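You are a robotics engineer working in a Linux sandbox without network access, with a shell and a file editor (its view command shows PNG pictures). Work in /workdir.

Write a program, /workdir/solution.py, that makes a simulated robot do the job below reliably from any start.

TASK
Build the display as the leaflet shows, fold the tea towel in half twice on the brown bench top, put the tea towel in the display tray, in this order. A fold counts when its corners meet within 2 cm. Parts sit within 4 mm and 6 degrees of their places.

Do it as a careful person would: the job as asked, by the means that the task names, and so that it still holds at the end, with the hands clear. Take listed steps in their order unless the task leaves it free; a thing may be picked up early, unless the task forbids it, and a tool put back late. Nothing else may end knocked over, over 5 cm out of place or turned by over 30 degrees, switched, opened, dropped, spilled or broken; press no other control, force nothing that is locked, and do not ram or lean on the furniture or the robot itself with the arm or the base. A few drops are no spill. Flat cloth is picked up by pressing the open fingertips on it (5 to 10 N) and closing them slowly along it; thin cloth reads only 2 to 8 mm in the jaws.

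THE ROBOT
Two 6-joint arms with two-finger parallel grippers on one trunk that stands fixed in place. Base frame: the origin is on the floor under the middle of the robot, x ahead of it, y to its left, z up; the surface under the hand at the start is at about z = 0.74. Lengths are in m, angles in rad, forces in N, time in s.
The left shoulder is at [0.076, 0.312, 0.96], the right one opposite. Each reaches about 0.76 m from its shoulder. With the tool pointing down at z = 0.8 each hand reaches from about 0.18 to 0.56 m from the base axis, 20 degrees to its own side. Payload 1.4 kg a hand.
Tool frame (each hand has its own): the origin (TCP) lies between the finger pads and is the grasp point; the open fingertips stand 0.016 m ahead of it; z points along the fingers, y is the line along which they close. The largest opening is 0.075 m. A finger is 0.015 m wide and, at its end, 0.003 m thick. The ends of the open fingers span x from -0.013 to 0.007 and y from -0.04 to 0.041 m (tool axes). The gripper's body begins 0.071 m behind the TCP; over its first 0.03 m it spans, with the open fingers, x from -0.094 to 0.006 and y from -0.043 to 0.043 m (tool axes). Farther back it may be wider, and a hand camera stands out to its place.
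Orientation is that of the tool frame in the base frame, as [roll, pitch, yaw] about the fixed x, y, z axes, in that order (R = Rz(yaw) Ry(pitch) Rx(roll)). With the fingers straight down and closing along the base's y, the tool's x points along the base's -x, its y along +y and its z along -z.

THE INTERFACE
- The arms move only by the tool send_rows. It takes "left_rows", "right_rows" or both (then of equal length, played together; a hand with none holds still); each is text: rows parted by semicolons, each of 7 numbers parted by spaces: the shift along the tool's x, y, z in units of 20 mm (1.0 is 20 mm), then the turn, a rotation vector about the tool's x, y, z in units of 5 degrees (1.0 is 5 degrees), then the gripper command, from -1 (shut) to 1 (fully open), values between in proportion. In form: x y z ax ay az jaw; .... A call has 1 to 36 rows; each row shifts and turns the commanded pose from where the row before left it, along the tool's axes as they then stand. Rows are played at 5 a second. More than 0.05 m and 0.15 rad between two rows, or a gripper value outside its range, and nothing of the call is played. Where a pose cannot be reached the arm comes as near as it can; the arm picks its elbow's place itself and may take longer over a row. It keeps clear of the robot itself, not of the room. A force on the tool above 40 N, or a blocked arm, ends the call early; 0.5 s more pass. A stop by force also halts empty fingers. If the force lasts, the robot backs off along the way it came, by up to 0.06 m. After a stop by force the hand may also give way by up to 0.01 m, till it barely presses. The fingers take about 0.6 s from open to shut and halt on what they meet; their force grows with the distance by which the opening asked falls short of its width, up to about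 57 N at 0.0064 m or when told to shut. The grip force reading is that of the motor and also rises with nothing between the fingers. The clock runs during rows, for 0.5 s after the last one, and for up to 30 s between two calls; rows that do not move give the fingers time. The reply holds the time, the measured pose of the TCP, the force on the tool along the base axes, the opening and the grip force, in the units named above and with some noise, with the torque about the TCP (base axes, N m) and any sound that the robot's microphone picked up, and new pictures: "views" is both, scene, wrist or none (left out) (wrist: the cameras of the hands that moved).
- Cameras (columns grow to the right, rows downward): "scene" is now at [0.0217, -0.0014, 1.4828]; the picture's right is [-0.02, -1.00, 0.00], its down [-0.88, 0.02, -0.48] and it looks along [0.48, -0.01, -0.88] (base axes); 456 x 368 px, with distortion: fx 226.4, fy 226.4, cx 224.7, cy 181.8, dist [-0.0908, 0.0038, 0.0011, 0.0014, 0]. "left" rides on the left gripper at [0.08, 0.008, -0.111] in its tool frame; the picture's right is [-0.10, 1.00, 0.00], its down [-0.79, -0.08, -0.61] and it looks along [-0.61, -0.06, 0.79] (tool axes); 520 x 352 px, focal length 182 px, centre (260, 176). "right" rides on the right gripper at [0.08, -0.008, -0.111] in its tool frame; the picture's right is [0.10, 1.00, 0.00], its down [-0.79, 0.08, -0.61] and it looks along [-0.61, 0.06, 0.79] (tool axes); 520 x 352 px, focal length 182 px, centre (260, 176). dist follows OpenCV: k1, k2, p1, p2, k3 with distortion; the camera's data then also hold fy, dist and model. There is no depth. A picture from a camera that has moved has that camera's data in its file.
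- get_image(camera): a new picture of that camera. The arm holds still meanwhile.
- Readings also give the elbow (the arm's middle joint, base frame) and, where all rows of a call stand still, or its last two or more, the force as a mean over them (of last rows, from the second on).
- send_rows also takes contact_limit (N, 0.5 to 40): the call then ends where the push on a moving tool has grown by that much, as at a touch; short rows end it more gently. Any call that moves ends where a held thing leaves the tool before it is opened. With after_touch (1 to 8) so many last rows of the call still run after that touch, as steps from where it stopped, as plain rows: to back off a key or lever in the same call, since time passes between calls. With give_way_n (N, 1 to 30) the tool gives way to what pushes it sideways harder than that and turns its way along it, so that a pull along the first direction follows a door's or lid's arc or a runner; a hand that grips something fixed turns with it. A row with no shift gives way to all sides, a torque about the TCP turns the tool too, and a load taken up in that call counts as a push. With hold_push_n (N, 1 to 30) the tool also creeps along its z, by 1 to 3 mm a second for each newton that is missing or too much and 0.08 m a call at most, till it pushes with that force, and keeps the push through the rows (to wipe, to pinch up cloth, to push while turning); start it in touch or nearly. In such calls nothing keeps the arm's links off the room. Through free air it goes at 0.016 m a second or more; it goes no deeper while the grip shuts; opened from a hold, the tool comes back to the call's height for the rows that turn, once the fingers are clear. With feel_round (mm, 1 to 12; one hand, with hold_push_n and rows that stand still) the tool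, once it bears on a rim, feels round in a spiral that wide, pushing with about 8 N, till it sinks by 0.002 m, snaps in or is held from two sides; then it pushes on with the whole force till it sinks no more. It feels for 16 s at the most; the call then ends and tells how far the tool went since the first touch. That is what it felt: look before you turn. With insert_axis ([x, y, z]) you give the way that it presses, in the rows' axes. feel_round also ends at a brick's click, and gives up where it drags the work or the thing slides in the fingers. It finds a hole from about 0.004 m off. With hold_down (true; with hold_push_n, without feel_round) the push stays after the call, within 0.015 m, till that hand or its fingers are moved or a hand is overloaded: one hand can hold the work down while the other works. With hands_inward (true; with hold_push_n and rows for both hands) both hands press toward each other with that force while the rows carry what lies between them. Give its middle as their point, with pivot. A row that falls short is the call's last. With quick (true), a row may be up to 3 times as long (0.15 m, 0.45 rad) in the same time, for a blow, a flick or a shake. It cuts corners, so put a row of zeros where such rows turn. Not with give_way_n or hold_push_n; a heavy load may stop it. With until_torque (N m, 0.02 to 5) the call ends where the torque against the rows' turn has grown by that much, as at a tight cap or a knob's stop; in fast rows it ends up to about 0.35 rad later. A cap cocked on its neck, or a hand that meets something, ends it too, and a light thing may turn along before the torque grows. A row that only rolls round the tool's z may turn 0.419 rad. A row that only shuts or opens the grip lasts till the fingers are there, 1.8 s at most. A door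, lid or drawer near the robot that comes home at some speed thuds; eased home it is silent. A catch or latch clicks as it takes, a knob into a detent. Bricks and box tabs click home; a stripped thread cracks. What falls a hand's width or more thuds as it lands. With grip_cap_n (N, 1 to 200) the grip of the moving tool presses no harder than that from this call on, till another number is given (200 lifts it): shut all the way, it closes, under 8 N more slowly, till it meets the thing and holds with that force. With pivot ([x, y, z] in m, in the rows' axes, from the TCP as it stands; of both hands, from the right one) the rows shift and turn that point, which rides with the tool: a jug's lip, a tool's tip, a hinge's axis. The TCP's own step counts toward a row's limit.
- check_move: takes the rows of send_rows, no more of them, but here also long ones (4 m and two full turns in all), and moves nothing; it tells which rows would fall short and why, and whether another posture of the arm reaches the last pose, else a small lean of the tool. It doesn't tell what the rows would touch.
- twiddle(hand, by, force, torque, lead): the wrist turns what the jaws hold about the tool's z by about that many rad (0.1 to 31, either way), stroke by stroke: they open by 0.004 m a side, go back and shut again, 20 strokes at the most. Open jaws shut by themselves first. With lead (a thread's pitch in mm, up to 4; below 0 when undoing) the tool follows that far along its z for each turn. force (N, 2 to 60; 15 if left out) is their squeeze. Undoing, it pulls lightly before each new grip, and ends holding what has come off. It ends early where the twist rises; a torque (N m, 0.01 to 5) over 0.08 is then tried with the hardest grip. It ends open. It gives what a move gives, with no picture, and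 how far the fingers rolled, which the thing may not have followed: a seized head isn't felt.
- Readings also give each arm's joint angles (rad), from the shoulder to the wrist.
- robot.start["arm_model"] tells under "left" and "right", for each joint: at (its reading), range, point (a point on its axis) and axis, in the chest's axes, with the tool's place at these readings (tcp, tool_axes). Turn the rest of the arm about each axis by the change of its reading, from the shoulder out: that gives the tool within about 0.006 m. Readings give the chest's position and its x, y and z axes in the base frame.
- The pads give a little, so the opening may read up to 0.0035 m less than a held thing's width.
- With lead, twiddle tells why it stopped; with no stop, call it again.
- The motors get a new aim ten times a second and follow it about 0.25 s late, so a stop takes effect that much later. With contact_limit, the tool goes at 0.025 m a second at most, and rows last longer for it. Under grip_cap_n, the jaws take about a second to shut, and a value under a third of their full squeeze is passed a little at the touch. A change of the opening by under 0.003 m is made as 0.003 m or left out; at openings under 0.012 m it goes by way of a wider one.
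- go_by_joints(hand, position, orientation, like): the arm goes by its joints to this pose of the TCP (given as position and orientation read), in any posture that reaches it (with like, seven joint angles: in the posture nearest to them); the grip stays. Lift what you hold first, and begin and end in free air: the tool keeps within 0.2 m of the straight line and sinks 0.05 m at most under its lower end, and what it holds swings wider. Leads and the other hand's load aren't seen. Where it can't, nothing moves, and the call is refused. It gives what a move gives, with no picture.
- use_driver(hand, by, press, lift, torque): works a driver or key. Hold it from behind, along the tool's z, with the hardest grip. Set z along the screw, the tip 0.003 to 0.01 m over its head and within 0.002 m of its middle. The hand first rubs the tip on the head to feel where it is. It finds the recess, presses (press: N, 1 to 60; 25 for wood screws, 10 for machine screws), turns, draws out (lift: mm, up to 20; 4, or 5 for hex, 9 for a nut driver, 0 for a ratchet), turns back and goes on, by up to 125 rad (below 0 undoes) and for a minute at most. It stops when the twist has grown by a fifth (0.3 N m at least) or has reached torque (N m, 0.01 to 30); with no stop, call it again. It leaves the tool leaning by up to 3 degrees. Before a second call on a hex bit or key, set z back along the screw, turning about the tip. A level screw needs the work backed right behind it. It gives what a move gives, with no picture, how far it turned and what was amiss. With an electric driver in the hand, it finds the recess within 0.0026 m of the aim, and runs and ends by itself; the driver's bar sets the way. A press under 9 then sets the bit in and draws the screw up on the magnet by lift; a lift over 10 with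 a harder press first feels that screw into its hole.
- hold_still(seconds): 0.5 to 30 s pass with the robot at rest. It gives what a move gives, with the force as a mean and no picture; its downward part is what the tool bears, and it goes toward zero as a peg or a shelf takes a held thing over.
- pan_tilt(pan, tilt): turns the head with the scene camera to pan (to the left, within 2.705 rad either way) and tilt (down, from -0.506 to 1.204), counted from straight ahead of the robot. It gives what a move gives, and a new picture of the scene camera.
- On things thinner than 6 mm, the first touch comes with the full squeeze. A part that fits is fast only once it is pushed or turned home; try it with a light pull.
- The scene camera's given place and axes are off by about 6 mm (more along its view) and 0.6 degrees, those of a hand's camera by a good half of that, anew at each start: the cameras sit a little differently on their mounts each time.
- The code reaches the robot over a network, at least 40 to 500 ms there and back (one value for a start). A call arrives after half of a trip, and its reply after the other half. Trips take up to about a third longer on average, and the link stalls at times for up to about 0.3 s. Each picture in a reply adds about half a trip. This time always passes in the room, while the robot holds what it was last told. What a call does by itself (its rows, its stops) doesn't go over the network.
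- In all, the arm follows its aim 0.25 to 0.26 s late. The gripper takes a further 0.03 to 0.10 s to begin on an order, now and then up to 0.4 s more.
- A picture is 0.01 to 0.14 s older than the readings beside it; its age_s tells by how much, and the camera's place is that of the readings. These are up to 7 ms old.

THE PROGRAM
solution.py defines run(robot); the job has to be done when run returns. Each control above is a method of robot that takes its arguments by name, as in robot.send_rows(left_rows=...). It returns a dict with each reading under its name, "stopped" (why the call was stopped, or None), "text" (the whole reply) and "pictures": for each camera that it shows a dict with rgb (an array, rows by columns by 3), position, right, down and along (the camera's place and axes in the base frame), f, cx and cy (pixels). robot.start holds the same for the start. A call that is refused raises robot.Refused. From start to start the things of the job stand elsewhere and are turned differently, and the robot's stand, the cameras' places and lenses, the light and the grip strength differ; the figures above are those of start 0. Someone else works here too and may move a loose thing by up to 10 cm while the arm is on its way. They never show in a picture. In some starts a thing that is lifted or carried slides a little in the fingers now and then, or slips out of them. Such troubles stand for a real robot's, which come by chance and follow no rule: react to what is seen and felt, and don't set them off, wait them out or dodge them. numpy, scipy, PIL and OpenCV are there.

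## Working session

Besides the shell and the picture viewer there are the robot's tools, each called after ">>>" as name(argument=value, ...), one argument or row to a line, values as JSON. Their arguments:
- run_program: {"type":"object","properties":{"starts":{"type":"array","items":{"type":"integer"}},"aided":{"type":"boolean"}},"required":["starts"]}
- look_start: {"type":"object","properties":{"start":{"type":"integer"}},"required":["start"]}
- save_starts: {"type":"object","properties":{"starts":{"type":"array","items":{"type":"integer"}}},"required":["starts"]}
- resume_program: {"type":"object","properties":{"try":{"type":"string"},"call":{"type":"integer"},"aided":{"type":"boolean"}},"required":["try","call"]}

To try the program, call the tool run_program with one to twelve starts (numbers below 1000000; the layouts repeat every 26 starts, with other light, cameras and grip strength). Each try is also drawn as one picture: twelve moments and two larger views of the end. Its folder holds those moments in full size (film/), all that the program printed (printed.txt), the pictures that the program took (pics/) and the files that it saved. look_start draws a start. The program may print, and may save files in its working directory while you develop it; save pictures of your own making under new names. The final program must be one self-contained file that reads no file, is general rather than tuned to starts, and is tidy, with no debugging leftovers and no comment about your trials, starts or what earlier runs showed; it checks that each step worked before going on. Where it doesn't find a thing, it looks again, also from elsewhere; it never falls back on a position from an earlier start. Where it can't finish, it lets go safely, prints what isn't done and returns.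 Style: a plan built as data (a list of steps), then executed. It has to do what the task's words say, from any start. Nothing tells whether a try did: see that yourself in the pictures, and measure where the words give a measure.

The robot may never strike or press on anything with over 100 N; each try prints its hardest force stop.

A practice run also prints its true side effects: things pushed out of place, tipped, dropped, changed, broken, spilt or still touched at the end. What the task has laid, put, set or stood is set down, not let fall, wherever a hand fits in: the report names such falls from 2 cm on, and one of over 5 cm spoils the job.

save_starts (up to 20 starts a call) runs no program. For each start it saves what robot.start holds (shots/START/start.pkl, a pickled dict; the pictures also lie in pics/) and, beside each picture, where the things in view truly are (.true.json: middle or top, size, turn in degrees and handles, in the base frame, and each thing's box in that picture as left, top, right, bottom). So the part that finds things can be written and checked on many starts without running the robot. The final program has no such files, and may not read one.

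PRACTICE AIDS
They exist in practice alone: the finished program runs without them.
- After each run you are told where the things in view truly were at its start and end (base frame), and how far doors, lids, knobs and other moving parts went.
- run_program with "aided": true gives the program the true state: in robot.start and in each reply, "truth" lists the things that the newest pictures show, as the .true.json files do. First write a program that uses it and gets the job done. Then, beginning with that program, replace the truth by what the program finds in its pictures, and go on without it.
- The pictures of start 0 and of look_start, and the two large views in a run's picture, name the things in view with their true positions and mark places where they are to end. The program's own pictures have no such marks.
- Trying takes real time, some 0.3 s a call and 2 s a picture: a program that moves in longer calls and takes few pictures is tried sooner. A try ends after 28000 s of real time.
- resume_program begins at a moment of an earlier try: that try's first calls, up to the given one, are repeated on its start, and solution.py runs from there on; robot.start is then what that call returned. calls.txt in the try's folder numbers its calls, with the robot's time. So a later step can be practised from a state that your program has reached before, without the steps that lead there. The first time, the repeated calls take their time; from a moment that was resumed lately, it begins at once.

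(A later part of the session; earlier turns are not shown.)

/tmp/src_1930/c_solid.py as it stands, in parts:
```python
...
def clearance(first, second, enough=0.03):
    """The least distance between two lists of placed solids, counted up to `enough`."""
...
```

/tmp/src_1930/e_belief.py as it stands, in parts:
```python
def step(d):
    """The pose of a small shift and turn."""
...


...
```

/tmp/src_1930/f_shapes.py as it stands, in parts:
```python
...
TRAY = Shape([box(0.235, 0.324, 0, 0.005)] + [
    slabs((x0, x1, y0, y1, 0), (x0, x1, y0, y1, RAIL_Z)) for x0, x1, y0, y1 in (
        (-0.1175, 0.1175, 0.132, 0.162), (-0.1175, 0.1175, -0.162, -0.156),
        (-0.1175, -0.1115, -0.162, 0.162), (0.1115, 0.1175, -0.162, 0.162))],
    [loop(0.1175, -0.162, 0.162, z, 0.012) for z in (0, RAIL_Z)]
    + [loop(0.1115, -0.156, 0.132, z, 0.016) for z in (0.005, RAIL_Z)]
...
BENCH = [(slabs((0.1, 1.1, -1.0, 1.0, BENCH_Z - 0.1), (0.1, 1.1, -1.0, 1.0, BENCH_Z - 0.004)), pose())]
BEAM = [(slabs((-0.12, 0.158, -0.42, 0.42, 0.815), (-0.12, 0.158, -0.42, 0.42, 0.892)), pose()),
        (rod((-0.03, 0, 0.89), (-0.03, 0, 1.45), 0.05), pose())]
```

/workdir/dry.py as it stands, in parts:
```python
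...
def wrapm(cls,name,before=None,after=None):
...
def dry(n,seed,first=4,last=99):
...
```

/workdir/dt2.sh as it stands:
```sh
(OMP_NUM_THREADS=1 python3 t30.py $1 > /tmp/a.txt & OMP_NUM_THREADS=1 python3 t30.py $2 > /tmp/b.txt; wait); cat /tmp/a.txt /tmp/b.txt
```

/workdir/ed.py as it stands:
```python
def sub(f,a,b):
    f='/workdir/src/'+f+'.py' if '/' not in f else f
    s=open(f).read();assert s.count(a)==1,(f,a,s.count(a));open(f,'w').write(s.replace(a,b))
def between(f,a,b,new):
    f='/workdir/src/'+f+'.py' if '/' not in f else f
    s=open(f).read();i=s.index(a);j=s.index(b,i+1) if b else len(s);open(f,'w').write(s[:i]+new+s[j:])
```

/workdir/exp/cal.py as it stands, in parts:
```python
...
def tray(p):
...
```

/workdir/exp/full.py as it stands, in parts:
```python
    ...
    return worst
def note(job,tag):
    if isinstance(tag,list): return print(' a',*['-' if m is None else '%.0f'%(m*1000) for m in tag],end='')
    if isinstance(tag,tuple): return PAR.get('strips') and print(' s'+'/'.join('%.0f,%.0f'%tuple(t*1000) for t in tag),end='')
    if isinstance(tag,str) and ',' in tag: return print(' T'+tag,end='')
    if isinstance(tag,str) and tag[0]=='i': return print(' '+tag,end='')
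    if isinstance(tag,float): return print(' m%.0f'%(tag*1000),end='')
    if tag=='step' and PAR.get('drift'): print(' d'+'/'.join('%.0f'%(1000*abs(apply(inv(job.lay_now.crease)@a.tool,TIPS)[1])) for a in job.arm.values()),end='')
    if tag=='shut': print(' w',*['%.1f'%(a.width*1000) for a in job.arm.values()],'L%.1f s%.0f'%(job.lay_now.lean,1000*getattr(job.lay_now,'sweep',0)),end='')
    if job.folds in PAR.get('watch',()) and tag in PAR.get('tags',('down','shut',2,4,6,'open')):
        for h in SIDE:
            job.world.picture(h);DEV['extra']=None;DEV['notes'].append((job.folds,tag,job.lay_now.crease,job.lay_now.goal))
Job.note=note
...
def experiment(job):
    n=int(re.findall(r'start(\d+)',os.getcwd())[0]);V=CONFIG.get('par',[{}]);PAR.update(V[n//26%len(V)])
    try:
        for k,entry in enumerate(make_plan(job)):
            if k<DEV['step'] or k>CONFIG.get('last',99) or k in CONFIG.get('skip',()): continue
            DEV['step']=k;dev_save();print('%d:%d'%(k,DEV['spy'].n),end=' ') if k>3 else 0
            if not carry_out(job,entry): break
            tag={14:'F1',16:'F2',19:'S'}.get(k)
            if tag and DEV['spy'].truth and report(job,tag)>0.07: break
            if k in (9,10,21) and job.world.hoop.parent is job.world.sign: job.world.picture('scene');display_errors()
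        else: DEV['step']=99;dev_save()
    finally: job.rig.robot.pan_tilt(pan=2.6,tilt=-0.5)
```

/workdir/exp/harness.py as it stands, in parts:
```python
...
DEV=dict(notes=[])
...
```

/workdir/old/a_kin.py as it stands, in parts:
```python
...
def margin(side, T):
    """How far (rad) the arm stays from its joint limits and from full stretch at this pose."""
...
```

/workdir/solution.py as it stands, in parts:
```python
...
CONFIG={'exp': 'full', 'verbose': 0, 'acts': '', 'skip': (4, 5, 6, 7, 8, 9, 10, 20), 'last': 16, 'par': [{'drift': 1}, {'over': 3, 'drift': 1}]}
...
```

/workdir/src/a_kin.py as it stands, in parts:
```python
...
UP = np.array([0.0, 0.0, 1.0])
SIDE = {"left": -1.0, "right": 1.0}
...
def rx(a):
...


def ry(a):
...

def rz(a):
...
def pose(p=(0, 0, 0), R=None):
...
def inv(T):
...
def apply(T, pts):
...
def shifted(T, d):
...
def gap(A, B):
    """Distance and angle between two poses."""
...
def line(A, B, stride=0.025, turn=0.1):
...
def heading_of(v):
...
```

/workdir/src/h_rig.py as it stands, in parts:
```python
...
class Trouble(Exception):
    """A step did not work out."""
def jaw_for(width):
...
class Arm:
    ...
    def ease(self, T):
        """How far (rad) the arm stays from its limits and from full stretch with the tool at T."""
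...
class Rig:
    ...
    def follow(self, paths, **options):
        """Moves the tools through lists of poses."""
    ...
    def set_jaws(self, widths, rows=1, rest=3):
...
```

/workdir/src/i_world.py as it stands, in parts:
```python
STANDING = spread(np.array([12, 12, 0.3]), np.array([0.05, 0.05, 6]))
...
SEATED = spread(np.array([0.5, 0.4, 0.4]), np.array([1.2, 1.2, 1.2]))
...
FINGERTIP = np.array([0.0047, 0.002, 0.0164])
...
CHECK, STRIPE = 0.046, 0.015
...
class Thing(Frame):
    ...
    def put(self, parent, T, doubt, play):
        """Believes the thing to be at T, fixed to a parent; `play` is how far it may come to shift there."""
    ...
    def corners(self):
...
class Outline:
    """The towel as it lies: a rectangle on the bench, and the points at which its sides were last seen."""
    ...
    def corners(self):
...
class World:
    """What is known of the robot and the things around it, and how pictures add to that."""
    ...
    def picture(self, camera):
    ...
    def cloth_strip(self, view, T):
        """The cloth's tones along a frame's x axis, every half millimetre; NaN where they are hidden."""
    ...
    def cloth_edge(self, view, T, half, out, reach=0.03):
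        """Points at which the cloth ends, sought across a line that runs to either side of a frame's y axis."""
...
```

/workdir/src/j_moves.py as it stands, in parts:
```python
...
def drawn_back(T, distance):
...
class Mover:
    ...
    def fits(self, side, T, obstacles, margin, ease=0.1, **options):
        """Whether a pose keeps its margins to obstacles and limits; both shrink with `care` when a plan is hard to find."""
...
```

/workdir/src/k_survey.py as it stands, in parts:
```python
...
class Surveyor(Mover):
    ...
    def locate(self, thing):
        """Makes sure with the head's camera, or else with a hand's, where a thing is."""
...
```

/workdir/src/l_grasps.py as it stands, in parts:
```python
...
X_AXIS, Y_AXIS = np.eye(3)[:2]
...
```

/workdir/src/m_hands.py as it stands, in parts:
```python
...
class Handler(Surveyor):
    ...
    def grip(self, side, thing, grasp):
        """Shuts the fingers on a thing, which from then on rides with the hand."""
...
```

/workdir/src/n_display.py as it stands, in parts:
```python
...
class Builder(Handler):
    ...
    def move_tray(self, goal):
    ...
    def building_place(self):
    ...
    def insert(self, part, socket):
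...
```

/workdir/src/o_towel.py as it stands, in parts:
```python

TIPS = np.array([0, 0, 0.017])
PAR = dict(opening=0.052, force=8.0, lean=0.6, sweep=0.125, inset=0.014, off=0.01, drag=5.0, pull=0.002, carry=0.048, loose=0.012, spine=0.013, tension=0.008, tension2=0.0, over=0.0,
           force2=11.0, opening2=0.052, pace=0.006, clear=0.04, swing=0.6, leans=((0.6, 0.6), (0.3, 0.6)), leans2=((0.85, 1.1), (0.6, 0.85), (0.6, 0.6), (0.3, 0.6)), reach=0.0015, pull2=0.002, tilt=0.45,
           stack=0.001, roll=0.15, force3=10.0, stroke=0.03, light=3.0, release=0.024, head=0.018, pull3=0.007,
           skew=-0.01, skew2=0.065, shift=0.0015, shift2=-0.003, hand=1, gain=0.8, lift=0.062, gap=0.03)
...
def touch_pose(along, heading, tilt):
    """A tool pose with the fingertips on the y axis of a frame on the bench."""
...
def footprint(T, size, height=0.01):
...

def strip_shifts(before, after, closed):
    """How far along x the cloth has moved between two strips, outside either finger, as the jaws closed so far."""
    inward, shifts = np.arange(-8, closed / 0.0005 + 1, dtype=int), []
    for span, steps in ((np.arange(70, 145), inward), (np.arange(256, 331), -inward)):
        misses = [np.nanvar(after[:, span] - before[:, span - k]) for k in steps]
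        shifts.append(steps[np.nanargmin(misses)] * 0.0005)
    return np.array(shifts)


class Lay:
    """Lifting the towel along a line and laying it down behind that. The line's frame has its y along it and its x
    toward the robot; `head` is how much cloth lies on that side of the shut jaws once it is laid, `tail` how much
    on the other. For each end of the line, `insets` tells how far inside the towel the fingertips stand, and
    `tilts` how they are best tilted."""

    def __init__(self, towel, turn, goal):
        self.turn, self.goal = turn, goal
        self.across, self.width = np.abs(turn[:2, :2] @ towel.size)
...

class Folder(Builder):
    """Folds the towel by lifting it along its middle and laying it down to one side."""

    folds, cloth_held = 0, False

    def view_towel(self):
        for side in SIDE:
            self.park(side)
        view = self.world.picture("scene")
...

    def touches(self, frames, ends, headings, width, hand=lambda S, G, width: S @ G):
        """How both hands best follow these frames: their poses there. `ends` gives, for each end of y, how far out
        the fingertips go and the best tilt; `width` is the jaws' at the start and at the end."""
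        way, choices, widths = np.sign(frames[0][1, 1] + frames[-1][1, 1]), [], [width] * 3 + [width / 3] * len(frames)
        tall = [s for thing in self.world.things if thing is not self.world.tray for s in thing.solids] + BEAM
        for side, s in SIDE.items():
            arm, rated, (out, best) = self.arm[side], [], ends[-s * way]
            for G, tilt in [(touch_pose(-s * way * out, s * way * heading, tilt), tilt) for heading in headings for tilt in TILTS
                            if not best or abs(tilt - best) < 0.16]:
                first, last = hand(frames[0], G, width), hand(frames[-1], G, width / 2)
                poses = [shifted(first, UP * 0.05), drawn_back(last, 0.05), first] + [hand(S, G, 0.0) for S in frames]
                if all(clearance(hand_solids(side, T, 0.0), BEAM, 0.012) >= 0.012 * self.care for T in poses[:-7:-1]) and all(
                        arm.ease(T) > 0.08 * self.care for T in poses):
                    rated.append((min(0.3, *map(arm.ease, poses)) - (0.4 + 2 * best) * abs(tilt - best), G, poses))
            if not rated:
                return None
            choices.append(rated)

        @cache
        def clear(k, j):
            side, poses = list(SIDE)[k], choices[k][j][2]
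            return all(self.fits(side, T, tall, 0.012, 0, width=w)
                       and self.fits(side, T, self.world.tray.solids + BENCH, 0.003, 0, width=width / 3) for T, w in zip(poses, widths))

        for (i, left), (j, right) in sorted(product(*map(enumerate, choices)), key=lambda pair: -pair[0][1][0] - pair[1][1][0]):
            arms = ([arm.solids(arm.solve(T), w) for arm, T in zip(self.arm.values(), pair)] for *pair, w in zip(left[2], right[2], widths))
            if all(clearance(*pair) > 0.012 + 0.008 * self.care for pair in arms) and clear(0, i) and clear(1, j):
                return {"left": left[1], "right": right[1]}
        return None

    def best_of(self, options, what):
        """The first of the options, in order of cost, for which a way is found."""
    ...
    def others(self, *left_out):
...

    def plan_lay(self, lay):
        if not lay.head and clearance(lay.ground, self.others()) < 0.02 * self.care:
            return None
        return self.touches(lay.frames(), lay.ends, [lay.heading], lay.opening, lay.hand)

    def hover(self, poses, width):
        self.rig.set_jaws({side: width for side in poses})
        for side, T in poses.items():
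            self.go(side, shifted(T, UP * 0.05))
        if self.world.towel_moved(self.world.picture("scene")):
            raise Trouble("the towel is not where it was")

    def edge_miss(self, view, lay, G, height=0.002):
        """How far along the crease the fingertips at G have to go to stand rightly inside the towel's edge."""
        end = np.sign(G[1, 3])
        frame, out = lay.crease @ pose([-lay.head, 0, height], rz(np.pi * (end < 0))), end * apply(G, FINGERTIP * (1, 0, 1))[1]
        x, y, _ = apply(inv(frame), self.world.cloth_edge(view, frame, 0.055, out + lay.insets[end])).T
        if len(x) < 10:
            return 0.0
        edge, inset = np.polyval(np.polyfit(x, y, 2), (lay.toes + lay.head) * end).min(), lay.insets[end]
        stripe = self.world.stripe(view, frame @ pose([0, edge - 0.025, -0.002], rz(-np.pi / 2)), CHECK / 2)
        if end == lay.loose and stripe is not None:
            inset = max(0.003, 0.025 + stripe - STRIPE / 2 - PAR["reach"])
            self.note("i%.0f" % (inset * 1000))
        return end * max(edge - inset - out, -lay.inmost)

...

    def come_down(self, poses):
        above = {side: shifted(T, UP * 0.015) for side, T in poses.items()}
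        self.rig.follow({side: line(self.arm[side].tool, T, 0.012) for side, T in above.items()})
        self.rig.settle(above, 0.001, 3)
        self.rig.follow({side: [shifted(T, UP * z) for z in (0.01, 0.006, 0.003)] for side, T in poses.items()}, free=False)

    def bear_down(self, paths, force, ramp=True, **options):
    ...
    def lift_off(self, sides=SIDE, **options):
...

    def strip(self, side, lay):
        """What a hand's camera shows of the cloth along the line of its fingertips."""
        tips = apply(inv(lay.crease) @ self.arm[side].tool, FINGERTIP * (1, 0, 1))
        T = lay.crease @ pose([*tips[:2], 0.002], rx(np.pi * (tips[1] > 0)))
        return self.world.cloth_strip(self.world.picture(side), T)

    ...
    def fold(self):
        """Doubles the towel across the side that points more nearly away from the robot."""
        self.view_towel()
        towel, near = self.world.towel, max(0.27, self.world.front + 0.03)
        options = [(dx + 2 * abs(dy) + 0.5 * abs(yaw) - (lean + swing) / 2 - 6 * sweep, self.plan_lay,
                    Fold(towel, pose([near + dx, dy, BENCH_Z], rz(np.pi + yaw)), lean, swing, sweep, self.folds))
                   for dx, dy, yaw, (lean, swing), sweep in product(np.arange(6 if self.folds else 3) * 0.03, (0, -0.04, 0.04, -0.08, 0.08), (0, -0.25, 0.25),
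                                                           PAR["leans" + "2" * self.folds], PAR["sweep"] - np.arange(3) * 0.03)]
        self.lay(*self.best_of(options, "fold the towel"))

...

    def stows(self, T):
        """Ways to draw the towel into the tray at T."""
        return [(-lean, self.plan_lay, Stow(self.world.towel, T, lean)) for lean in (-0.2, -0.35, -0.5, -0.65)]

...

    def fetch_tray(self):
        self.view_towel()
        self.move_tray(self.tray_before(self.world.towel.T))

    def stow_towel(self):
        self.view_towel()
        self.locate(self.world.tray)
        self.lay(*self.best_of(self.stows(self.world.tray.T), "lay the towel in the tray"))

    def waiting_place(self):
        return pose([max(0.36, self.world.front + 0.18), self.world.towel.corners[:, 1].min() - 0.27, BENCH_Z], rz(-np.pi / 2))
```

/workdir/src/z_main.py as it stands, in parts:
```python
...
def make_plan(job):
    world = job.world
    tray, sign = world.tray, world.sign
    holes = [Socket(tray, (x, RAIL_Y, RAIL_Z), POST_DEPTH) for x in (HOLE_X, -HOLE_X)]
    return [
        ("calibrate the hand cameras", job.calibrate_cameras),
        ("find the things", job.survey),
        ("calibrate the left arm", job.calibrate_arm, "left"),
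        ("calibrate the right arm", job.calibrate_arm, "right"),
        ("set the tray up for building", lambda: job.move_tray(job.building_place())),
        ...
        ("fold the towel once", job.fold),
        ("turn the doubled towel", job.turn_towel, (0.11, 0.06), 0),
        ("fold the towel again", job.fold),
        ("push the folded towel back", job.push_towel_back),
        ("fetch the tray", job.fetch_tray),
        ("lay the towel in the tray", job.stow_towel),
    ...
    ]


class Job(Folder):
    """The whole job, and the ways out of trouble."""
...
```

```bash
cd /workdir && sed -n 252,305p src/i_world.py; cat t30.py; sed -n '/def slide_path/,/^def \|^class /p' src/*.py | head -30; cat exp/harness.py | head -70
```

```text
    def cloth_map(self, view, cell):
        """The bench from above: places, how blue each one is, and whether the picture shows it."""
        xs, ys = np.arange(0.1, 0.9, cell), np.arange(-0.8, 0.7, cell)
        P = np.stack(np.meshgrid(xs, ys, [BENCH_Z + 0.002], indexing="ij"), -1)[:, :, 0]
        uv = view.project(P)
        shown = view.shows(uv)
        shown[shown] = ~hidden(view.T[:3, 3], P[shown], self.screens(view))
        return P, uv, shown

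    def find_towel(self, view):
        """Finds the towel's rough outline as the largest patch with its blue in it, near where it is expected."""
        P, uv, shown = self.cloth_map(view, 0.004)
        blue = (sample(view.tint("blue"), uv) > 0.6) & shown
        pale = ndimage.binary_opening((sample(view.tones(), uv)[..., 0] > 0.33) & shown)
        labels, count = ndimage.label(pale & ndimage.binary_dilation(blue, iterations=4))
        away = np.linalg.norm(P[blue] - (self.towel.middle if self.towel else (0.42, 0, BENCH_Z)), axis=1)
        votes = np.bincount(labels[blue], np.exp(-(away / 0.35) ** 2), count + 2)[1:]
        if votes.max() < 200:
            return False
        middle, size, turn = cv2.minAreaRect(P[labels == 1 + votes.argmax()][:, :2].astype(np.float32))
        quarters = round((turn - (np.degrees(heading_of(self.towel.T[:3, 0])) if self.towel else 90)) / 90)
        before = self.towel
        self.towel = Outline(pose([*middle, BENCH_Z], rz(np.radians(turn - 90 * quarters))), size[::1 - 2 * (quarters % 2)])
        self.trace_towel(view)
        self.front = self.bench_front(view) or self.front or self.towel.corners[:, 0].min() - 0.025
        if before:
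            self.towel.complete(before.size, self.front)
        return True

    def towel_moved(self, view):
        """Whether the picture shows bare bench where the towel is believed to be."""
        local = lattice((-0.5, 0.5), (-0.5, 0.5), (0, 0), (50, 50, 1)) * np.r_[self.towel.size, 0]
        inside, P = (self.towel.size / 2 - np.abs(local[:, :2])).min(1), apply(self.towel.T, local)
        uv = view.project(P)
        shown = view.shows(uv) & ~hidden(view.T[:3, 3], P, self.screens(view)) & (P[:, 0] > self.front + 0.01)
        cloth = sample(view.tones(), uv)[..., 0] > 0.3
        return bool(((inside > 0.015) & ~cloth & shown).sum() > 0.04 * shown.sum())

    def bench_front(self, view):
        """Where the bench begins, judged by its far edge before the pale wall; None if that is unseen."""
        P = lattice((0.7, 1.3), (-0.45, 0.45), (BENCH_Z, BENCH_Z), (200, 31, 1)).reshape(31, -1, 3)
        uv = view.project(P)
        shown = view.shows(uv)
        shown[shown] = ~hidden(view.T[:3, 3], P[shown], self.screens(view))
        wood = np.clip((0.22 - sample(view.tones(), uv)[..., 0]) / 0.15, -1, 1) * shown
        ends = [row[k, 0] for row, tone, k in zip(P, wood, np.cumsum(wood, 1).argmax(1))
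                if 20 < k < 180 and tone[k - 20:k].mean() > 0.6 and tone[k:k + 20].mean() < -0.5]
        return np.percentile(ends, 65) - BENCH_DEPTH if len(ends) > 4 else None

    def read_stripes(self, view):
        """Notes to which side of the flat towel's middle the stripe lies, along the axis that runs across the picture."""
        axis = np.abs(self.towel.T[1, :2]).argmax()
        self.stripes[axis] = np.sign(self.stripe(view, self.towel.T @ pose(R=rz(axis * np.pi / 2)), 0.12, 0.1) or 1)

from dry import *
import dry as D,os
World.find_towel=lambda w,v:True;World.towel_moved=lambda *a:False
World.stripe=lambda *a:None;Job.edge_miss=lambda *a:0.0;Stow.mark=lambda *a:0.0;Job.strip=lambda *a:np.tile(np.sin(np.arange(401)/20),(9,1))
desc=lambda p:' '.join('%s%.0f'%(h[0],np.degrees(np.arcsin(np.clip(G[2,0],-1,1)))*-1) for h,G in p.items())
def lay(job,L,p):
    job.folds=job.folds
    g=L.goal;D.F.notes.append('%s %.0f '%(g[:2,3].round(2),np.degrees(heading_of(-g[:3,0])))+desc(p)+' L%.1f s%.0f'%(L.lean,1000*getattr(L,'sweep',0))+('' if job.care==1 else '!'))
    D.F.grip.update(left=0,right=0)
wrapm(Job,'lay',lambda j,*a:D.F.grip.update(left=.002,right=.002),lay)
b=Job.best_of
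def best(job,o,what):
    r=b(job,o,what);D.F.last=r
    if 'beside' in what: D.F.notes.append('%s %.0f'%(r[0][:2,3].round(2),np.degrees(heading_of(-r[0][:3,0])))+('' if job.care==1 else '!'))
    if 'turn' in what or 'room' in what:
        path,G=r[-1];oh=[100*(job.world.front-Outline(T,job.world.towel.size).corners[:,0].min()) for T in path]
        D.F.notes.append(' '.join('%s%.0f'%(h[0],np.degrees(np.arccos(-G[2,2]))) for h,G in G.items())+'%s %.0f oh%.0f/%.0f j%.0f'%(path[-1][:2,3].round(2),np.degrees(heading_of(path[-1][:3,0])),max(oh),oh[-1],1000*max(gap(a,b)[0] for a,b in zip(path,path[1:])))+('' if job.care==1 else '!'))
    return r
Job.best_of=best
def plan(job):
    job.world.stripes=np.ones(2);w=job.world;w.tray.put(None,job.building_place(),STANDING,STANDING)
    for name,f,*a in make_plan(job):
        if name.startswith('fit'): a[0].put(a[1].host,a[1].T,SEATED,SEATED)
    return make_plan(job)[11:int(os.environ.get("LAST",19))+1]
D.make_plan=plan;PAR.update(eval("dict(%s)"%os.environ.get("P","")))
if __name__=='__main__':
  for n in map(int,sys.argv[1:]): dry(n,0,0)
def slide_path(start, goal, corners, outlines, margin):
    """Poses that slide a body with these corners toward a goal, swerving round others as seen from above."""
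    ways, path, shift = np.array([rz(angle)[0] for angle in np.radians(np.arange(0, 360, 3))]), [start], np.zeros(3)
    for k, T in enumerate(line(start, goal, 0.012, 0.06) + [goal] * 20):
        shift *= max(0, 1 - 0.007 / (np.linalg.norm(shift) + 1e-9))
        for outline in outlines * 2:
            needs = (outline @ ways.T).max(0) - ((apply(T, corners) + shift) @ ways.T).min(0) + min(margin, 0.005 * k)
            shift += ways[needs.argmin()] * max(0, needs.min())
        if sum(gap(path[-1], shifted(T, shift))) > 0.003:
            path.append(shifted(T, shift))
    return path


FINGER = [slabs((-0.005, 0.005, 0, 0.003, 0.016), (-0.052, 0.005, 0, 0.014, -0.034), (-0.052, 0.005, 0, 0.022, -0.066)),
          slabs((-0.052, -0.040, 0, 0.014, -0.034), (-0.094, -0.040, 0, 0.024, -0.052), (-0.094, 0.005, 0, 0.024, -0.069))]
FINGERS = {1: FINGER, -1: [Solid(s.corners * [1, -1, 1]) for s in FINGER]}
PALM = [slabs((-0.092, 0.002, -0.042, 0.042, -0.061), (-0.088, -0.004, -0.042, 0.042, -0.088)),
        slabs((-0.095, -0.060, -0.016, 0.016, -0.090), (-0.095, -0.060, -0.016, 0.016, -0.112)),
        rod([-0.044, 0, -0.088], [-0.044, 0, -0.200], 0.032, 10)]
LENS = {side: [rod([0.075, -0.008 * s, -0.105], [0.093, -0.008 * s, -0.128], 0.017, 6),
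               rod([-0.02, 0, -0.125], [0.085, -0.008 * s, -0.118], 0.005, 4)] for side, s in SIDE.items()}
UPPER_ARM = rod([0, 0, -0.03], [0, 0, UPPER + 0.03], 0.05, 6)
FOREARM = rod([0, 0, -0.03], [0, 0, FORE + 0.03], 0.045, 6)
WRIST_MOTOR = slabs((-WRIST - 0.03, 0.032, -0.036, 0.036, 0.028), (-0.035, 0.032, -0.032, 0.032, 0.098))


def fingers(T, width):


# ---- development harness ----
import time,pickle,os,re,glob,traceback
np.set_printoptions(precision=3, suppress=True, linewidth=190)
NAME={'tray':'display tray','post block':'post block','sign':'dark green sign','label':'cream label block','hoop':'little woven hoop','first post':'sign post','second post':'sign post'}
class Spy:
    def __init__(s,robot,n): s.robot,s.n,s.start,s.Refused,s.pending,s.truth,s.t,s.log=robot,n,robot.start,robot.Refused,None,None,0,[]
    def flush(s):
        if s.pending:
            v,n,cam=s.pending;s.pending=None;w=DEV['job'].world
            s.log.append(dict(n=n,cam=cam,rgb=v.rgb.astype(np.uint8),T=v.T,f=v.f,centre=v.centre,dist=v.dist,truth=s.truth,notes=DEV['notes'],towel=w.towel and w.towel.corners,
                things={t.name:t.T for t in w.things if t.known},tools={h:(a.tool,a.width) for h,a in w.arm.items()},extra=DEV.pop('extra',None)))
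            DEV['notes']=[]
    def __getattr__(s,name):
        def call(**k):
            s.flush();r=getattr(s.robot,name)(**k);s.n+=1;s.t=r.get('time_s',s.t);s.truth=r.get('truth',s.truth)
            if r.get('stopped') and 'held' not in str(r['stopped']): print(' [%d %s]'%(s.n,'left' if 'held' in str(r['stopped']) else re.sub(r'stopped in |the force on the tool passed its limit at |\(the readings.*','',str(r['stopped']))[:60]),end='')
            open('texts.txt','a').write('%d %s %s\n'%(s.n,name,' | '.join(l for l in r.get('text','').split('\n') if not re.match(r'(left|right)_(pos|ori|ft|joint|elbow|finger)|chest|head',l))))
            return r
        return call
DEV=dict(notes=[])
def dev_names():
    out={k:v for k,v in globals().items() if isinstance(v,(type,Shape))}
    out['spy']=DEV['spy'];return out
def dev_save():
    names={id(v):k for k,v in dev_names().items()}
    class P(pickle.Pickler):
        def persistent_id(s,o): return names.get(id(o))
    with open('state_%d.pkl'%DEV['spy'].n,'wb') as f: P(f).dump((DEV['job'],DEV['step']))
def dev_load(path):
    names=dev_names()
    class U(pickle.Unpickler):
        def persistent_load(s,k): return names[k]
    return U(open(path,'rb')).load()
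def dev_wrap(cls,name,before=None,after=None):
    f=getattr(cls,name)
    def g(*a,**k):
        if before: before(*a)
        r=f(*a,**k)
        if after: after(r,*a)
        return r
    setattr(cls,name,g)
def dev_err(thing):
    c=[t for t in DEV['spy'].truth or [] if t['name']==NAME.get(thing.name) and 'centre' in t]
    if not c: return ''
    t=min(c,key=lambda t:np.linalg.norm(thing.middle-t['centre']))
    return '%s yaw %.0f tilt %.0f/%s'%(((thing.middle-t['centre'])*1000).round().astype(int),(np.degrees(heading_of(thing.T[:3,0]))-t['yaw']+90)%180-90,np.degrees(np.arccos(min(1,thing.T[2,2]))),t.get('tilt'))
def _pic(v,w,*a): DEV['spy'].pending=(v,DEV['spy'].n,a[0] if isinstance(a[0],str) else 'scene')
dev_wrap(World,'picture',after=_pic);dev_wrap(World,'turn_head',after=_pic)
def _match(r,m,*a): DEV.setdefault('m',[]).append('q%.2f s%.2f n%d'%(m.quality,m.score,m.count))
dev_wrap(Match,'__init__',after=_match)
def _see(r,w,v,t):
    if r is not None: DEV['notes'].append('%s %s %s u%.0f %s'%(t.name,r,'|'.join(DEV.get('m',[])[-2:]),getattr(w.belief,'surprise',0),dev_err(t)))
    DEV['m']=[]
dev_wrap(World,'see',after=_see)
def _trace(r,w,*a): DEV['extra']=[w.towel.corners]+list(w.towel.seen)
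dev_wrap(World,'trace_towel',after=_trace)
def _reach(r,e,T):
    if not DEV.setdefault('at',[]) or np.abs(DEV['at'][-1]-r).max()>1e-6: DEV['at'].append(r)
dev_wrap(Entry,'reached',after=_reach)
def _slide(r,*a):
    if CONFIG.get('verbose',1) or not r: print('  ',DEV['spy'].n,r,' '.join('%.0f,%.0f,%.1f'%tuple(o) for o in DEV['at']))
    DEV['at']=[]
dev_wrap(Job,'slide_in',after=_slide)
def _learn(a):
    d=np.degrees(a.aim-a.q)
    if np.abs(d).max()>3.5 and DEV.get('said',0)<2: print(' [%d %s lead %d]'%(DEV['spy'].n,a.side,np.abs(d).max()),end='');DEV['said']=DEV.get('said',0)+1
dev_wrap(Arm,'learn',before=_learn)
def _act(name):
```

```bash
cd /workdir && cp -r src /tmp/src_2000 && cat > /tmp/e.py <<'E'
import sys;sys.path.insert(0,'/workdir')
from ed import *
between('o_towel','PAR = dict(','TILTS = ','''PAR = dict(opening=0.052, force=8.0, sweep=0.125, inset=0.014, off=0.012, drag=5.0, pull=0.002, carry=0.055, loose=0.012, spine=0.02, tension=0.008, tension2=0.0, over=0.0,
           force2=11.0, opening2=0.052, pace=0.006, clear=0.04, swing=0.6, leans=((0.6, 0.6), (0.3, 0.6)), leans2=((0.85, 1.1), (0.6, 0.85), (0.6, 0.6), (0.3, 0.6)), reach=0.004, pull2=0.002, tilt=0.45,
           stack=0.002, roll=0.15, force3=10.0, stroke=0.03, light=3.0, release=0.04, aside=0.0,
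           skew=-0.016, skew2=0.0, shift=0.0015, shift2=0.0, lift=0.075, gap=0.05)
''')
between('o_towel','class Lay:','class Folder(','''class Fold:
    """Lifting the towel along its middle and laying it down behind that line. The crease's frame has its y along the
    line and its x toward the robot. For each end of the line, `insets` tells how far inside the towel the fingertips
    stand. Once the towel is doubled, its lower ply is caught by the margin that shows at the loose end."""

    def __init__(self, towel, goal, lean, swing, sweep, doubled):
        self.turn = min((rz(0), rz(np.pi)), key=lambda turn: (towel.T[:3, :3] @ turn)[0, 0])
        self.crease, self.goal, self.lean, self.sweep = towel.T @ pose(R=self.turn), goal, lean, sweep
        self.depth, self.width = towel.size / (2, 1)
        self.loose = -doubled
        self.insets = {end: {0: PAR["inset"], 1: PAR["loose"], -1: PAR["spine"]}[end * self.loose] for end in (1, -1)}
        self.opening, self.pull, self.tension = [PAR[key + "2" * doubled] for key in ("opening", "pull", "tension")]
        self.force = (PAR["force"], PAR["force2" if doubled else "force"])
        self.skew, self.shift = PAR["skew" + "2" * doubled], PAR["shift" + "2" * doubled]
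        tail = self.depth - self.opening / 2
        self.lift = tail + PAR["clear"]
        self.landing = [(-tail - sweep, self.lift, swing), (-tail - sweep, tail + 0.018, swing),
                        (0.025 - tail, tail - 0.015, swing), (-0.03, 0.05, swing)]

    @property
    def ends(self):
        """For each end of the crease, how far out the fingertips go and how they are best tilted."""
        return {end: (self.width / 2 - inset - 0.004, PAR["tilt"] * (end == self.loose)) for end, inset in self.insets.items()}

    @property
    def ground(self):
        """The part of the bench that the cloth passes over as it is laid."""
        return footprint(self.goal @ pose([-(self.depth + self.sweep - 0.04) / 2, 0, 0]), (self.depth + self.sweep - 0.02, self.width), 0.15)

    @property
    def result(self):
        return Outline(self.goal @ pose([-self.depth / 2, 0, 0], rz(-np.pi / 2)), (self.width, self.depth))

    def hand(self, S, G):
        """The pose of a hand that holds at G, with the crease at S. Only the hand at the loose end leans far."""
        return S @ pose(R=ry(min(0, PAR["swing"] + np.arcsin(S[2, 0])) * (G[1, 3] * self.loose < 0))) @ G

    def hands(self, touches):
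        return {side: self.crease @ G for side, G in touches.items()}

    def legs(self):
        """The crease's way from where it is pinched to where it is laid."""
        stops = [(self.crease, 0.008), (shifted(self.crease, UP * 0.03), 0.014),
                 (self.crease @ pose(UP * self.lift, ry(self.landing[0][2])), 0.02),
                 *((self.goal @ pose([x, 0, z], ry(lean)), 0.012) for x, z, lean in self.landing),
                 (self.goal @ pose([0, 0, 0.004 + 0.02 * self.lean], ry(self.lean)), 0)]
        return [line(A, B, stride, 0.08) for (A, stride), (B, _) in zip(stops, stops[1:])]

    def frames(self):
        return [self.crease] + [S for leg in self.legs() for S in leg[::-3][::-1]]

    def mark(self, world, view, y):
        """How far along x the towel's middle line, along which a stripe has its edge, lies from the crease at y."""
        seen = world.stripe(view, self.crease @ pose([0, y, 0]))
        stripe = world.stripes[0] * self.turn[0, 0] * STRIPE / 2
        return None if seen is None else (seen - stripe + CHECK / 2) % CHECK - CHECK / 2 - self.skew * y - self.shift


class Stow:
    """Drawing the folded towel over the tray's end wall by the side with its first crease, at which all plies hang
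    together. One finger pins them while the other turns their ends up against it. The frames have their origin at
    the pin and their x the way that the towel goes."""

    def __init__(self, towel, tray, tilt, lean):
        self.flap, self.grip, self.lean = PAR["carry"] - PAR["off"], touch_pose(0, np.pi / 2, tilt), lean
        ahead = towel.size[0] / 2 - self.flap
        self.pin = towel.T @ pose([-ahead, PAR["aside"], 0], rz(np.pi))
        self.goal = tray @ pose([PAR["aside"], TRAY_MIDDLE + 0.005 + ahead, TRAY_FLOOR], rz(np.pi / 2))
        self.result = Outline(self.goal @ pose([-ahead, 0, 0], rz(np.pi)), towel.size)

    def hand(self, S, width):
        """The hand's pose with the pin at S and the outer finger a little lower."""
        roll = np.arcsin(PAR["stack"] / max(width, PAR["stack"] / np.sin(PAR["roll"])))
        return S @ pose(R=ry(roll)) @ pose([width / 2, 0, 0]) @ self.grip

    def way(self):
        stops = [self.pin, shifted(self.pin, UP * PAR["lift"]), self.goal @ pose([-0.13, 0, PAR["lift"] - 0.01], ry(self.lean / 2)),
                 self.goal @ pose([-0.02, 0, 0.02], ry(self.lean)), self.goal @ pose(UP * 0.003, ry(self.lean))]
        return [line(A, B, 0.009, 0.08) for A, B in zip(stops, stops[1:])]


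''')
sub('o_towel','''    def touches(self, frames, ends, headings, width, hand=lambda S, G, width: S @ G):''','''    def hand_clear(self, side, T, width):
        """Whether a hand that works on the towel keeps off the other things."""
        tall = self.others(self.world.tray) + BEAM
        return (self.fits(side, T, tall, 0.012, 0, width=width)
                and self.fits(side, T, self.world.tray.solids + BENCH, 0.003, 0, width=width / 3))

    def touches(self, frames, ends, headings, width, hand=np.matmul):''')
sub('o_towel','''        tall = [s for thing in self.world.things if thing is not self.world.tray for s in thing.solids] + BEAM
''','')
sub('o_towel','''                first, last = hand(frames[0], G, width), hand(frames[-1], G, width / 2)
                poses = [shifted(first, UP * 0.05), drawn_back(last, 0.05), first] + [hand(S, G, 0.0) for S in frames]
''','''                poses = [hand(S, G) for S in frames[:1] + frames]
                poses[:0] = shifted(poses[0], UP * 0.05), drawn_back(poses[-1], 0.05)
''')
sub('o_towel','''            side, poses = list(SIDE)[k], choices[k][j][2]
            return all(self.fits(side, T, tall, 0.012, 0, width=w)
                       and self.fits(side, T, self.world.tray.solids + BENCH, 0.003, 0, width=width / 3) for T, w in zip(poses, widths))
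''','''            return all(self.hand_clear(list(SIDE)[k], T, w) for T, w in zip(choices[k][j][2], widths))
''')
between('o_towel','    def plan_lay(','    def hover(','''    def plan_fold(self, fold):
        if clearance(fold.ground, self.others()) >= 0.02 * self.care:
            return self.touches(fold.frames(), fold.ends, [np.pi / 2], fold.opening, fold.hand)

''')
between('o_towel','    def edge_miss(','    def come_down(','''    def edge_miss(self, view, fold, G, height=0.002):
        """How far along the crease the fingertips at G have to go to stand rightly inside the towel's edge."""
        end = np.sign(G[1, 3])
        frame, out = fold.crease @ pose(UP * height, rz(np.pi * (end < 0))), end * apply(G, FINGERTIP * (1, 0, 1))[1]
        x, y, _ = apply(inv(frame), self.world.cloth_edge(view, frame, 0.055, out + fold.insets[end])).T
        if len(x) < 10:
            return 0.0
        edge, inset = np.polyval(np.polyfit(x, y, 2), np.array([-0.5, 0.5]) * fold.opening).min(), fold.insets[end]
        stripe = self.world.stripe(view, frame @ pose([0, edge - 0.025, -0.002], rz(-np.pi / 2)), CHECK / 2)
        if end == fold.loose and stripe is not None:
            inset = max(0.003, 0.025 + stripe - STRIPE / 2 - PAR["reach"])
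            self.note("i%.0f" % (inset * 1000))
        return end * max(edge - inset - out, -0.03)

    def aim_pinch(self, fold, touches):
        """Moves the crease onto what the hands' cameras show of the towel, and the hands to its ends."""
        views = {side: self.world.picture(side) for side in SIDE}
        ys = [apply(G, TIPS)[1] * 0.85 for G in touches.values()]
        marks = [fold.mark(self.world, views[side], y) for side, y in zip(touches, ys)]
        self.note(marks)
        if None not in marks:
            marks[np.argmax(np.abs(marks))] -= CHECK * round((marks[0] - marks[1]) / CHECK) * (1, -1)[np.argmax(np.abs(marks))]
            slope, shift = np.polyfit(ys, marks, 1)
            fold.crease = fold.crease @ pose([shift, 0, 0], rz(-slope))
        for side, G in touches.items():
            touches[side] = shifted(G, Y_AXIS * self.edge_miss(views[side], fold, G))

    def find_margin(self, fold, touches):
        """Presses the fingertips on the towel, and sets those at its loose end anew till they stand on the margin."""
        frame = fold.crease
        for _ in range(3):
            self.bear_down({side: [T] * 3 for side, T in fold.hands(touches).items()}, fold.force)
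            G = inv(frame) @ self.arm["left"].tool
            miss = self.edge_miss(self.world.picture("left"), fold, G, apply(G, FINGERTIP * (1, 0, 1))[2] - 0.001)
            self.note(miss)
            if abs(miss) < 0.0025:
                return
            self.rig.follow({"left": [shifted(frame @ touches["left"], UP * z) for z in (0.004, 0.012)]}, free=False)
            touches["left"] = shifted(touches["left"], Y_AXIS * miss)
            self.come_down({"left": frame @ touches["left"]})

''')
between('o_towel','    def strip(','    def note(','''    def strip(self, side, fold):
        """What a hand's camera shows of the cloth along the line of its fingertips."""
        tips = apply(inv(fold.crease) @ self.arm[side].tool, FINGERTIP * (1, 0, 1))
        T = fold.crease @ pose([*tips[:2], 0.002], rx(np.pi * (tips[1] > 0)))
        return self.world.cloth_strip(self.world.picture(side), T)

    def check_pinch(self, sides, opening):
        self.note("shut")
        if min(self.arm[side].width for side in sides) < 0.001:
            self.rig.set_jaws(dict.fromkeys(sides, opening), 6)
            self.lift_off(sides)
            raise Trouble("the fingers have not caught the towel")
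        self.cloth_held = True

    def pinch(self, fold, touches):
        """Presses the open fingertips on the towel and shuts them step by step. A hand rolls toward a finger that slips."""
        self.bear_down({side: [T] * 4 for side, T in fold.hands(touches).items()}, fold.force)
        strips, rolls = {side: self.strip(side, fold) for side in SIDE}, np.zeros(2)
        for width in shutting(fold.opening):
            led = {side: pose(Y_AXIS * fold.tension * np.sign(G[1, 3]), ry(roll)) @ G for (side, G), roll in zip(touches.items(), rolls)}
            paths = {side: [T] * 2 for side, T in fold.hands(led).items()}
            any(self.bear_down(paths, fold.force, False, jaws=dict.fromkeys(SIDE, [jaw_for(width)])) for _ in range(3))
            if width > 0.033:
                shifts = [strip_shifts(strip, self.strip(side, fold), fold.opening - width) for side, strip in strips.items()]
                self.note(tuple(shifts))
                rolls = np.clip(10 * np.sum(shifts, 1), -0.07, 0.07)
            self.note("step")
        self.check_pinch(SIDE, fold.opening)

    def lay(self, fold, touches):
        self.hover(fold.hands(touches), fold.opening)
        self.lay_now = fold
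        self.aim_pinch(fold, touches)
        self.come_down(fold.hands(touches))
        if fold.loose:
            self.find_margin(fold, touches)
        self.note("down")
        self.pinch(fold, touches)
        grips = {side: shifted(G, Y_AXIS * fold.pull * np.sign(G[1, 3])) for side, G in touches.items()}
        for k, leg in enumerate(fold.legs()):
            self.rig.follow({side: [fold.hand(S, G) for S in leg] for side, G in grips.items()}, free=False)
            self.note(k)
        self.rig.set_jaws(dict.fromkeys(SIDE, 0.024), 4)
        self.note("open")
        self.cloth_held = False
        self.lift_off(jaws=dict.fromkeys(SIDE, np.linspace(jaw_for(0.024), 1, 8)))
        self.world.towel, self.folds = fold.result, self.folds + 1
        self.world.stripes = self.world.stripes @ fold.turn[:2, :2] @ rz(-np.pi / 2)[:2, :2]

''')
sub('o_towel','self.plan_lay,\n','self.plan_fold,\n')
between('o_towel','    def stows(','    def waiting_place(','''    def fetch_tray(self):
        """Brings the tray's low end up to the folded towel's first crease."""
        self.view_towel()
        towel = self.world.towel
        self.move_tray(towel.T @ pose([-towel.size[0] / 2 - PAR["gap"] - TRAY.corners[:, 1].max(), 0, 0], rz(np.pi / 2)))

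    def plan_stow(self, stow):
        first, last = stow.hand(stow.pin, PAR["carry"]), stow.hand(stow.goal @ pose(R=ry(stow.lean)), PAR["release"])
        stops = [(shifted(first, UP * 0.05), PAR["carry"]), (first, PAR["carry"]), (last, PAR["release"]), (drawn_back(last, 0.06), PAR["release"])]
        stops += [(stow.hand(S, 0.008), 0.008) for leg in stow.way() for S in leg[::-3]]
        return all(self.arm["right"].ease(T) > 0.08 * self.care and self.hand_clear("right", T, width) for T, width in stops)

    def stow_towel(self):
        world, arm = self.world, self.arm["right"]
        self.view_towel()
        self.locate(world.tray)
        options = [(abs(tilt) - 2 * lean, self.plan_stow, Stow(world.towel, world.tray.T, tilt, lean))
                   for tilt, lean in product((0, 0.2, -0.2, 0.4, -0.4), (0, -0.15, -0.3))]
        stow = self.lay_now = self.best_of(options, "lay the towel in the tray")[0]
        self.hover({"right": stow.hand(stow.pin, PAR["carry"])}, PAR["carry"])
        edge = world.cloth_edge(world.picture("right"), stow.pin @ pose(UP * 0.006, rz(-np.pi / 2)), 0.025, stow.flap)
        if len(edge) > 4:
            self.note([np.median(apply(inv(stow.pin), edge)[:, 0]) - stow.flap])
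            stow.pin = stow.pin @ pose(X_AXIS * (np.median(apply(inv(stow.pin), edge)[:, 0]) - stow.flap))
        self.come_down({"right": stow.hand(stow.pin, PAR["carry"])})
        self.bear_down({"right": [stow.hand(stow.pin, PAR["carry"])] * 4}, PAR["force3"])
        self.note("down")
        for width in shutting(PAR["carry"]):
            any(self.bear_down({"right": [stow.hand(stow.pin, width)] * 2}, PAR["force3"], False, jaws={"right": [jaw_for(width)]}) for _ in range(3))
            self.note("step")
        self.check_pinch(["right"], PAR["carry"])
        held = arm.width
        for k, leg in enumerate(stow.way()):
            self.rig.follow({"right": [stow.hand(S, held) for S in leg]}, free=False)
            self.note(k)
        widths = np.linspace(held, PAR["release"], 7)
        self.rig.follow({"right": [stow.hand(leg[-1], width) for width in widths]}, jaws={"right": list(map(jaw_for, widths))}, free=False)
        self.note("open")
        self.cloth_held = False
        self.lift_off(["right"])
        world.towel, self.folds = stow.result, self.folds + 1

''')
sub('o_towel','''def strip_shifts(''','''def shutting(opening):
    return [*np.arange(opening - PAR["pace"], 0.012, -PAR["pace"]), 0.0, 0.0]


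def strip_shifts(''')
sub('o_towel','TIPS = np.array','TRAY_MIDDLE, TRAY_FLOOR = -0.012, 0.005\nTIPS = np.array')
sub('z_main','''        ("push the folded towel back", job.push_towel_back),
''','')
sub('z_main','(0.11, 0.06), 0)','(0.11, 0.06), 180)')
sub('/workdir/exp/full.py',"19:'S'","18:'S'");sub('/workdir/exp/full.py',"(9,10,21)","(9,10,20)")
sub('/workdir/exp/full.py',"""for h in SIDE:
            job.world.picture(h);DEV['extra']=None;DEV['notes'].append((job.folds,tag,job.lay_now.crease,job.lay_now.goal))""","""for h in SIDE if job.folds<2 else ('right','scene')[:1+(tag in (0,1,2,'open'))]:
            job.world.picture(h);DEV['extra']=None;DEV['notes'].append((job.folds,tag,getattr(job.lay_now,'crease',None),job.lay_now.goal))""")
sub('/workdir/exp/full.py',"k>CONFIG.get('last',99) or k in CONFIG.get('skip',())","k>PAR.get('last',CONFIG.get('last',99)) or k in PAR.get('skip',CONFIG.get('skip',()))")
sub('/workdir/exp/full.py',"if tag=='step' and PAR.get('drift'):","if tag=='step' and PAR.get('drift') and job.folds<2:")
E
python3 /tmp/e.py && cat > t30.py <<'E'
from dry import *
import dry as D,os
World.find_towel=lambda w,v:True;World.towel_moved=lambda *a:False
World.stripe=lambda *a:None;Job.edge_miss=lambda *a:0.0;World.cloth_edge=lambda *a:np.zeros((0,3));Job.strip=lambda *a:np.tile(np.sin(np.arange(401)/20),(9,1))
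desc=lambda p:' '.join('%s%.0f'%(h[0],np.degrees(np.arcsin(np.clip(G[2,0],-1,1)))*-1) for h,G in p.items())
def lay(job,L,p):
    g=L.goal;D.F.notes.append('%s %.0f '%(g[:2,3].round(2),np.degrees(heading_of(-g[:3,0])))+desc(p)+' L%.1f s%.0f'%(L.lean,1000*getattr(L,'sweep',0))+('' if job.care==1 else '!'))
    D.F.grip.update(left=0,right=0)
wrapm(Job,'lay',lambda j,*a:D.F.grip.update(left=.002,right=.002),lay)
wrapm(Job,'stow_towel',lambda j,*a:D.F.grip.update(right=.008),lambda j:D.F.grip.update(right=0))
b=Job.best_of
def best(job,o,what):
    r=b(job,o,what);D.F.last=r
    if 'tray' in what: s=r[0];D.F.notes.append('stow %s %.0f t%.1f L%.2f'%(s.goal[:2,3].round(2),np.degrees(heading_of(s.goal[:3,0])),np.arcsin(s.grip[1,2]),s.lean)+('' if job.care==1 else '!'))
    if 'turn' in what:
        path,G=r[-1];oh=[100*(job.world.front-Outline(T,job.world.towel.size).corners[:,0].min()) for T in path]
        D.F.notes.append(' '.join('%s%.0f'%(h[0],np.degrees(np.arccos(-G[2,2]))) for h,G in G.items())+'%s %.0f oh%.0f/%.0f j%.0f'%(path[-1][:2,3].round(2),np.degrees(heading_of(path[-1][:3,0])),max(oh),oh[-1],1000*max(gap(a,b)[0] for a,b in zip(path,path[1:])))+('' if job.care==1 else '!'))
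    return r
Job.best_of=best
def plan(job):
    job.world.stripes=np.ones(2);w=job.world;w.tray.put(None,job.building_place(),STANDING,STANDING)
    for name,f,*a in make_plan(job):
        if name.startswith('fit'): a[0].put(a[1].host,a[1].T,SEATED,SEATED)
    return make_plan(job)[11:int(os.environ.get("LAST",18))+1]
D.make_plan=plan;PAR.update(eval("dict(%s)"%os.environ.get("P","")))
if __name__=='__main__':
  for n in map(int,sys.argv[1:]): dry(n,0,0)
E
time sh dt2.sh "0 3 5" "1 6 10" 2>&1 | cut -c1-400
```

```text
0 | d | l0 r17[0.44 0.  ] 180 oh8/3 j4 | | [0.33 0.  ] -0 l17 r26 L0.6 s125 | l0 r26[0.43 0.  ] 180 oh0/-3 j1 | [0.42 0.  ] -0 l26 r33 L0.8 s125 | d | stow [ 0.5  -0.39] -90 t0.2 L-0.15 4s
3 | d | l11 r0[0.34 0.01] -180 oh16/8 j11 | | [0.27 0.  ] -0 l9 r9 L0.3 s95 | l0 r9[0.38 0.  ] 180 oh0/-3 j0 | [0.33 0.  ] -0 l26 r9 L0.6 s95 | d | stow [ 0.41 -0.39] -90 t0.0 L-0.15 5s
5 | d | l26 r17[0.44 0.  ] 180 oh8/3 j13 | | [0.33 0.  ] -0 l33 r9 L0.6 s125 | l0 r17[0.43 0.  ] 180 oh0/-3 j1 | [0.42 0.  ] -0 l26 r26 L0.8 s125 | d | stow [ 0.5  -0.39] -90 t0.0 L-0.15 4s
1 | d | l39 r17[0.44 0.  ] -180 oh10/8 j7 | | [0.32 0.  ] -0 l17 r17 L0.6 s125 | l0 r26[0.44 0.  ] 180 oh5/1 j0 | [0.41 0.  ] -0 l26 r26 L0.8 s125 | d | stow [ 0.49 -0.39] -90 t0.0 L-0.15 4s
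6 | d | l26 r0[0.35 0.07] 162 oh13/11 j20 | | [0.27 0.  ] -0 l17 r0 L0.3 s125 | l0 r0[0.38 0.  ] 180 oh0/-3 j0 | [0.33 0.  ] -0 l26 r9 L0.6 s125 | d | stow [ 0.41 -0.39] -90 t0.0 L-0.15 10s
10 | d | l0 r17[0.42 0.  ] -180 oh6/1 j4 | | [ 0.33 -0.04] -0 l33 r17 L0.6 s125 | l0 r17[0.43 0.  ] 180 oh-5/-8 j2 | [ 0.39 -0.04] -0 l17 r17 L0.8 s125 | d | stow [ 0.47 -0.43] -90 t0.0 L-0.15 5s
real	0m19.300s
user	0m32.747s
sys	0m0.137s
```

```bash
cd /workdir && time sh dt2.sh "2 4 7 8 9 11 12 13 14 15" "16 17 18 19 20 21 22 23 24 25" 2>&1 | sed 's/|[^|]*|[^|]*| |[^|]*|[^|]*|/../' | cut -c1-300
```

```text
2 .. [0.42 0.  ] -0 l26 r26 L0.8 s125 | d | stow [ 0.5  -0.39] -90 t0.2 L-0.15 5s
4 .. [0.42 0.  ] -0 l26 r33 L0.8 s125 | d | stow [ 0.5  -0.39] -90 t0.2 L-0.15 4s
7 .. [ 0.39 -0.04] -0 l17 r17 L0.8 s125 | d | stow [ 0.47 -0.43] -90 t0.0 L-0.15 6s
8 .. [0.36 0.  ] -14 l33 r0 L0.8 s125 | d | stow [ 0.34 -0.4 ] -104 t0.0 L-0.15 5s
9 .. [0.42 0.  ] -0 l26 r26 L0.8 s125 | d | stow [ 0.5  -0.39] -90 t0.0 L-0.15 5s
11 .. [0.42 0.  ] -0 l26 r33 L0.8 s125 | d | stow [ 0.5  -0.39] -90 t0.2 L-0.15 4s
12 .. [0.42 0.  ] -0 l26 r33 L0.8 s125 | d | stow [ 0.5  -0.39] -90 t0.2 L-0.15 4s
13 .. [0.42 0.  ] -0 l26 r26 L0.8 s125 | d | stow [ 0.5  -0.39] -90 t0.0 L-0.15 4s
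14 .. [0.42 0.  ] -0 l26 r26 L0.8 s125 | d | stow [ 0.5  -0.39] -90 t0.0 L-0.15 5s
15 .. [ 0.39 -0.04] -0 l17 r17 L0.8 s125 | d | stow [ 0.47 -0.43] -90 t0.0 L-0.15 5s
16 .. [0.42 0.  ] -0 l26 r26 L0.8 s125 | d | stow [ 0.5  -0.39] -90 t0.2 L-0.15 4s
17 .. [0.42 0.  ] -0 l26 r26 L0.8 s125 | d | stow [ 0.5  -0.39] -90 t0.0 L-0.15 4s
18 .. [0.42 0.  ] -0 l26 r26 L0.8 s125 | d | stow [ 0.5  -0.39] -90 t0.2 L-0.15 5s
19 .. [0.42 0.  ] -0 l26 r26 L0.8 s125 | d | stow [ 0.5  -0.39] -90 t0.0 L-0.15 4s
20 .. [0.36 0.  ] -14 l33 r0 L0.8 s125 | d | stow [ 0.34 -0.4 ] -104 t0.0 L-0.15 7s
21 .. [ 0.39 -0.04] -0 l17 r17 L0.8 s125 | d | stow [ 0.47 -0.43] -90 t0.0 L-0.15 5s
22 .. [0.33 0.  ] -0 l26 r9 L0.6 s125 | d | stow [ 0.41 -0.39] -90 t0.0 L-0.15 5s
23 .. [0.39 0.  ] -14 l26 r9 L0.8 s125 | d | stow [ 0.37 -0.4 ] -104 t0.0 L-0.15 6s
24 .. [0.42 0.  ] -0 l26 r26 L0.8 s125 | d | stow [ 0.5  -0.39] -90 t0.0 L-0.15 4s
25 .. [0.41 0.  ] -0 l26 r17 L0.8 s125 | d | stow [ 0.49 -0.39] -90 t0.0 L-0.15 3s
real	0m49.041s
user	1m33.469s
sys	0m0.137s
```

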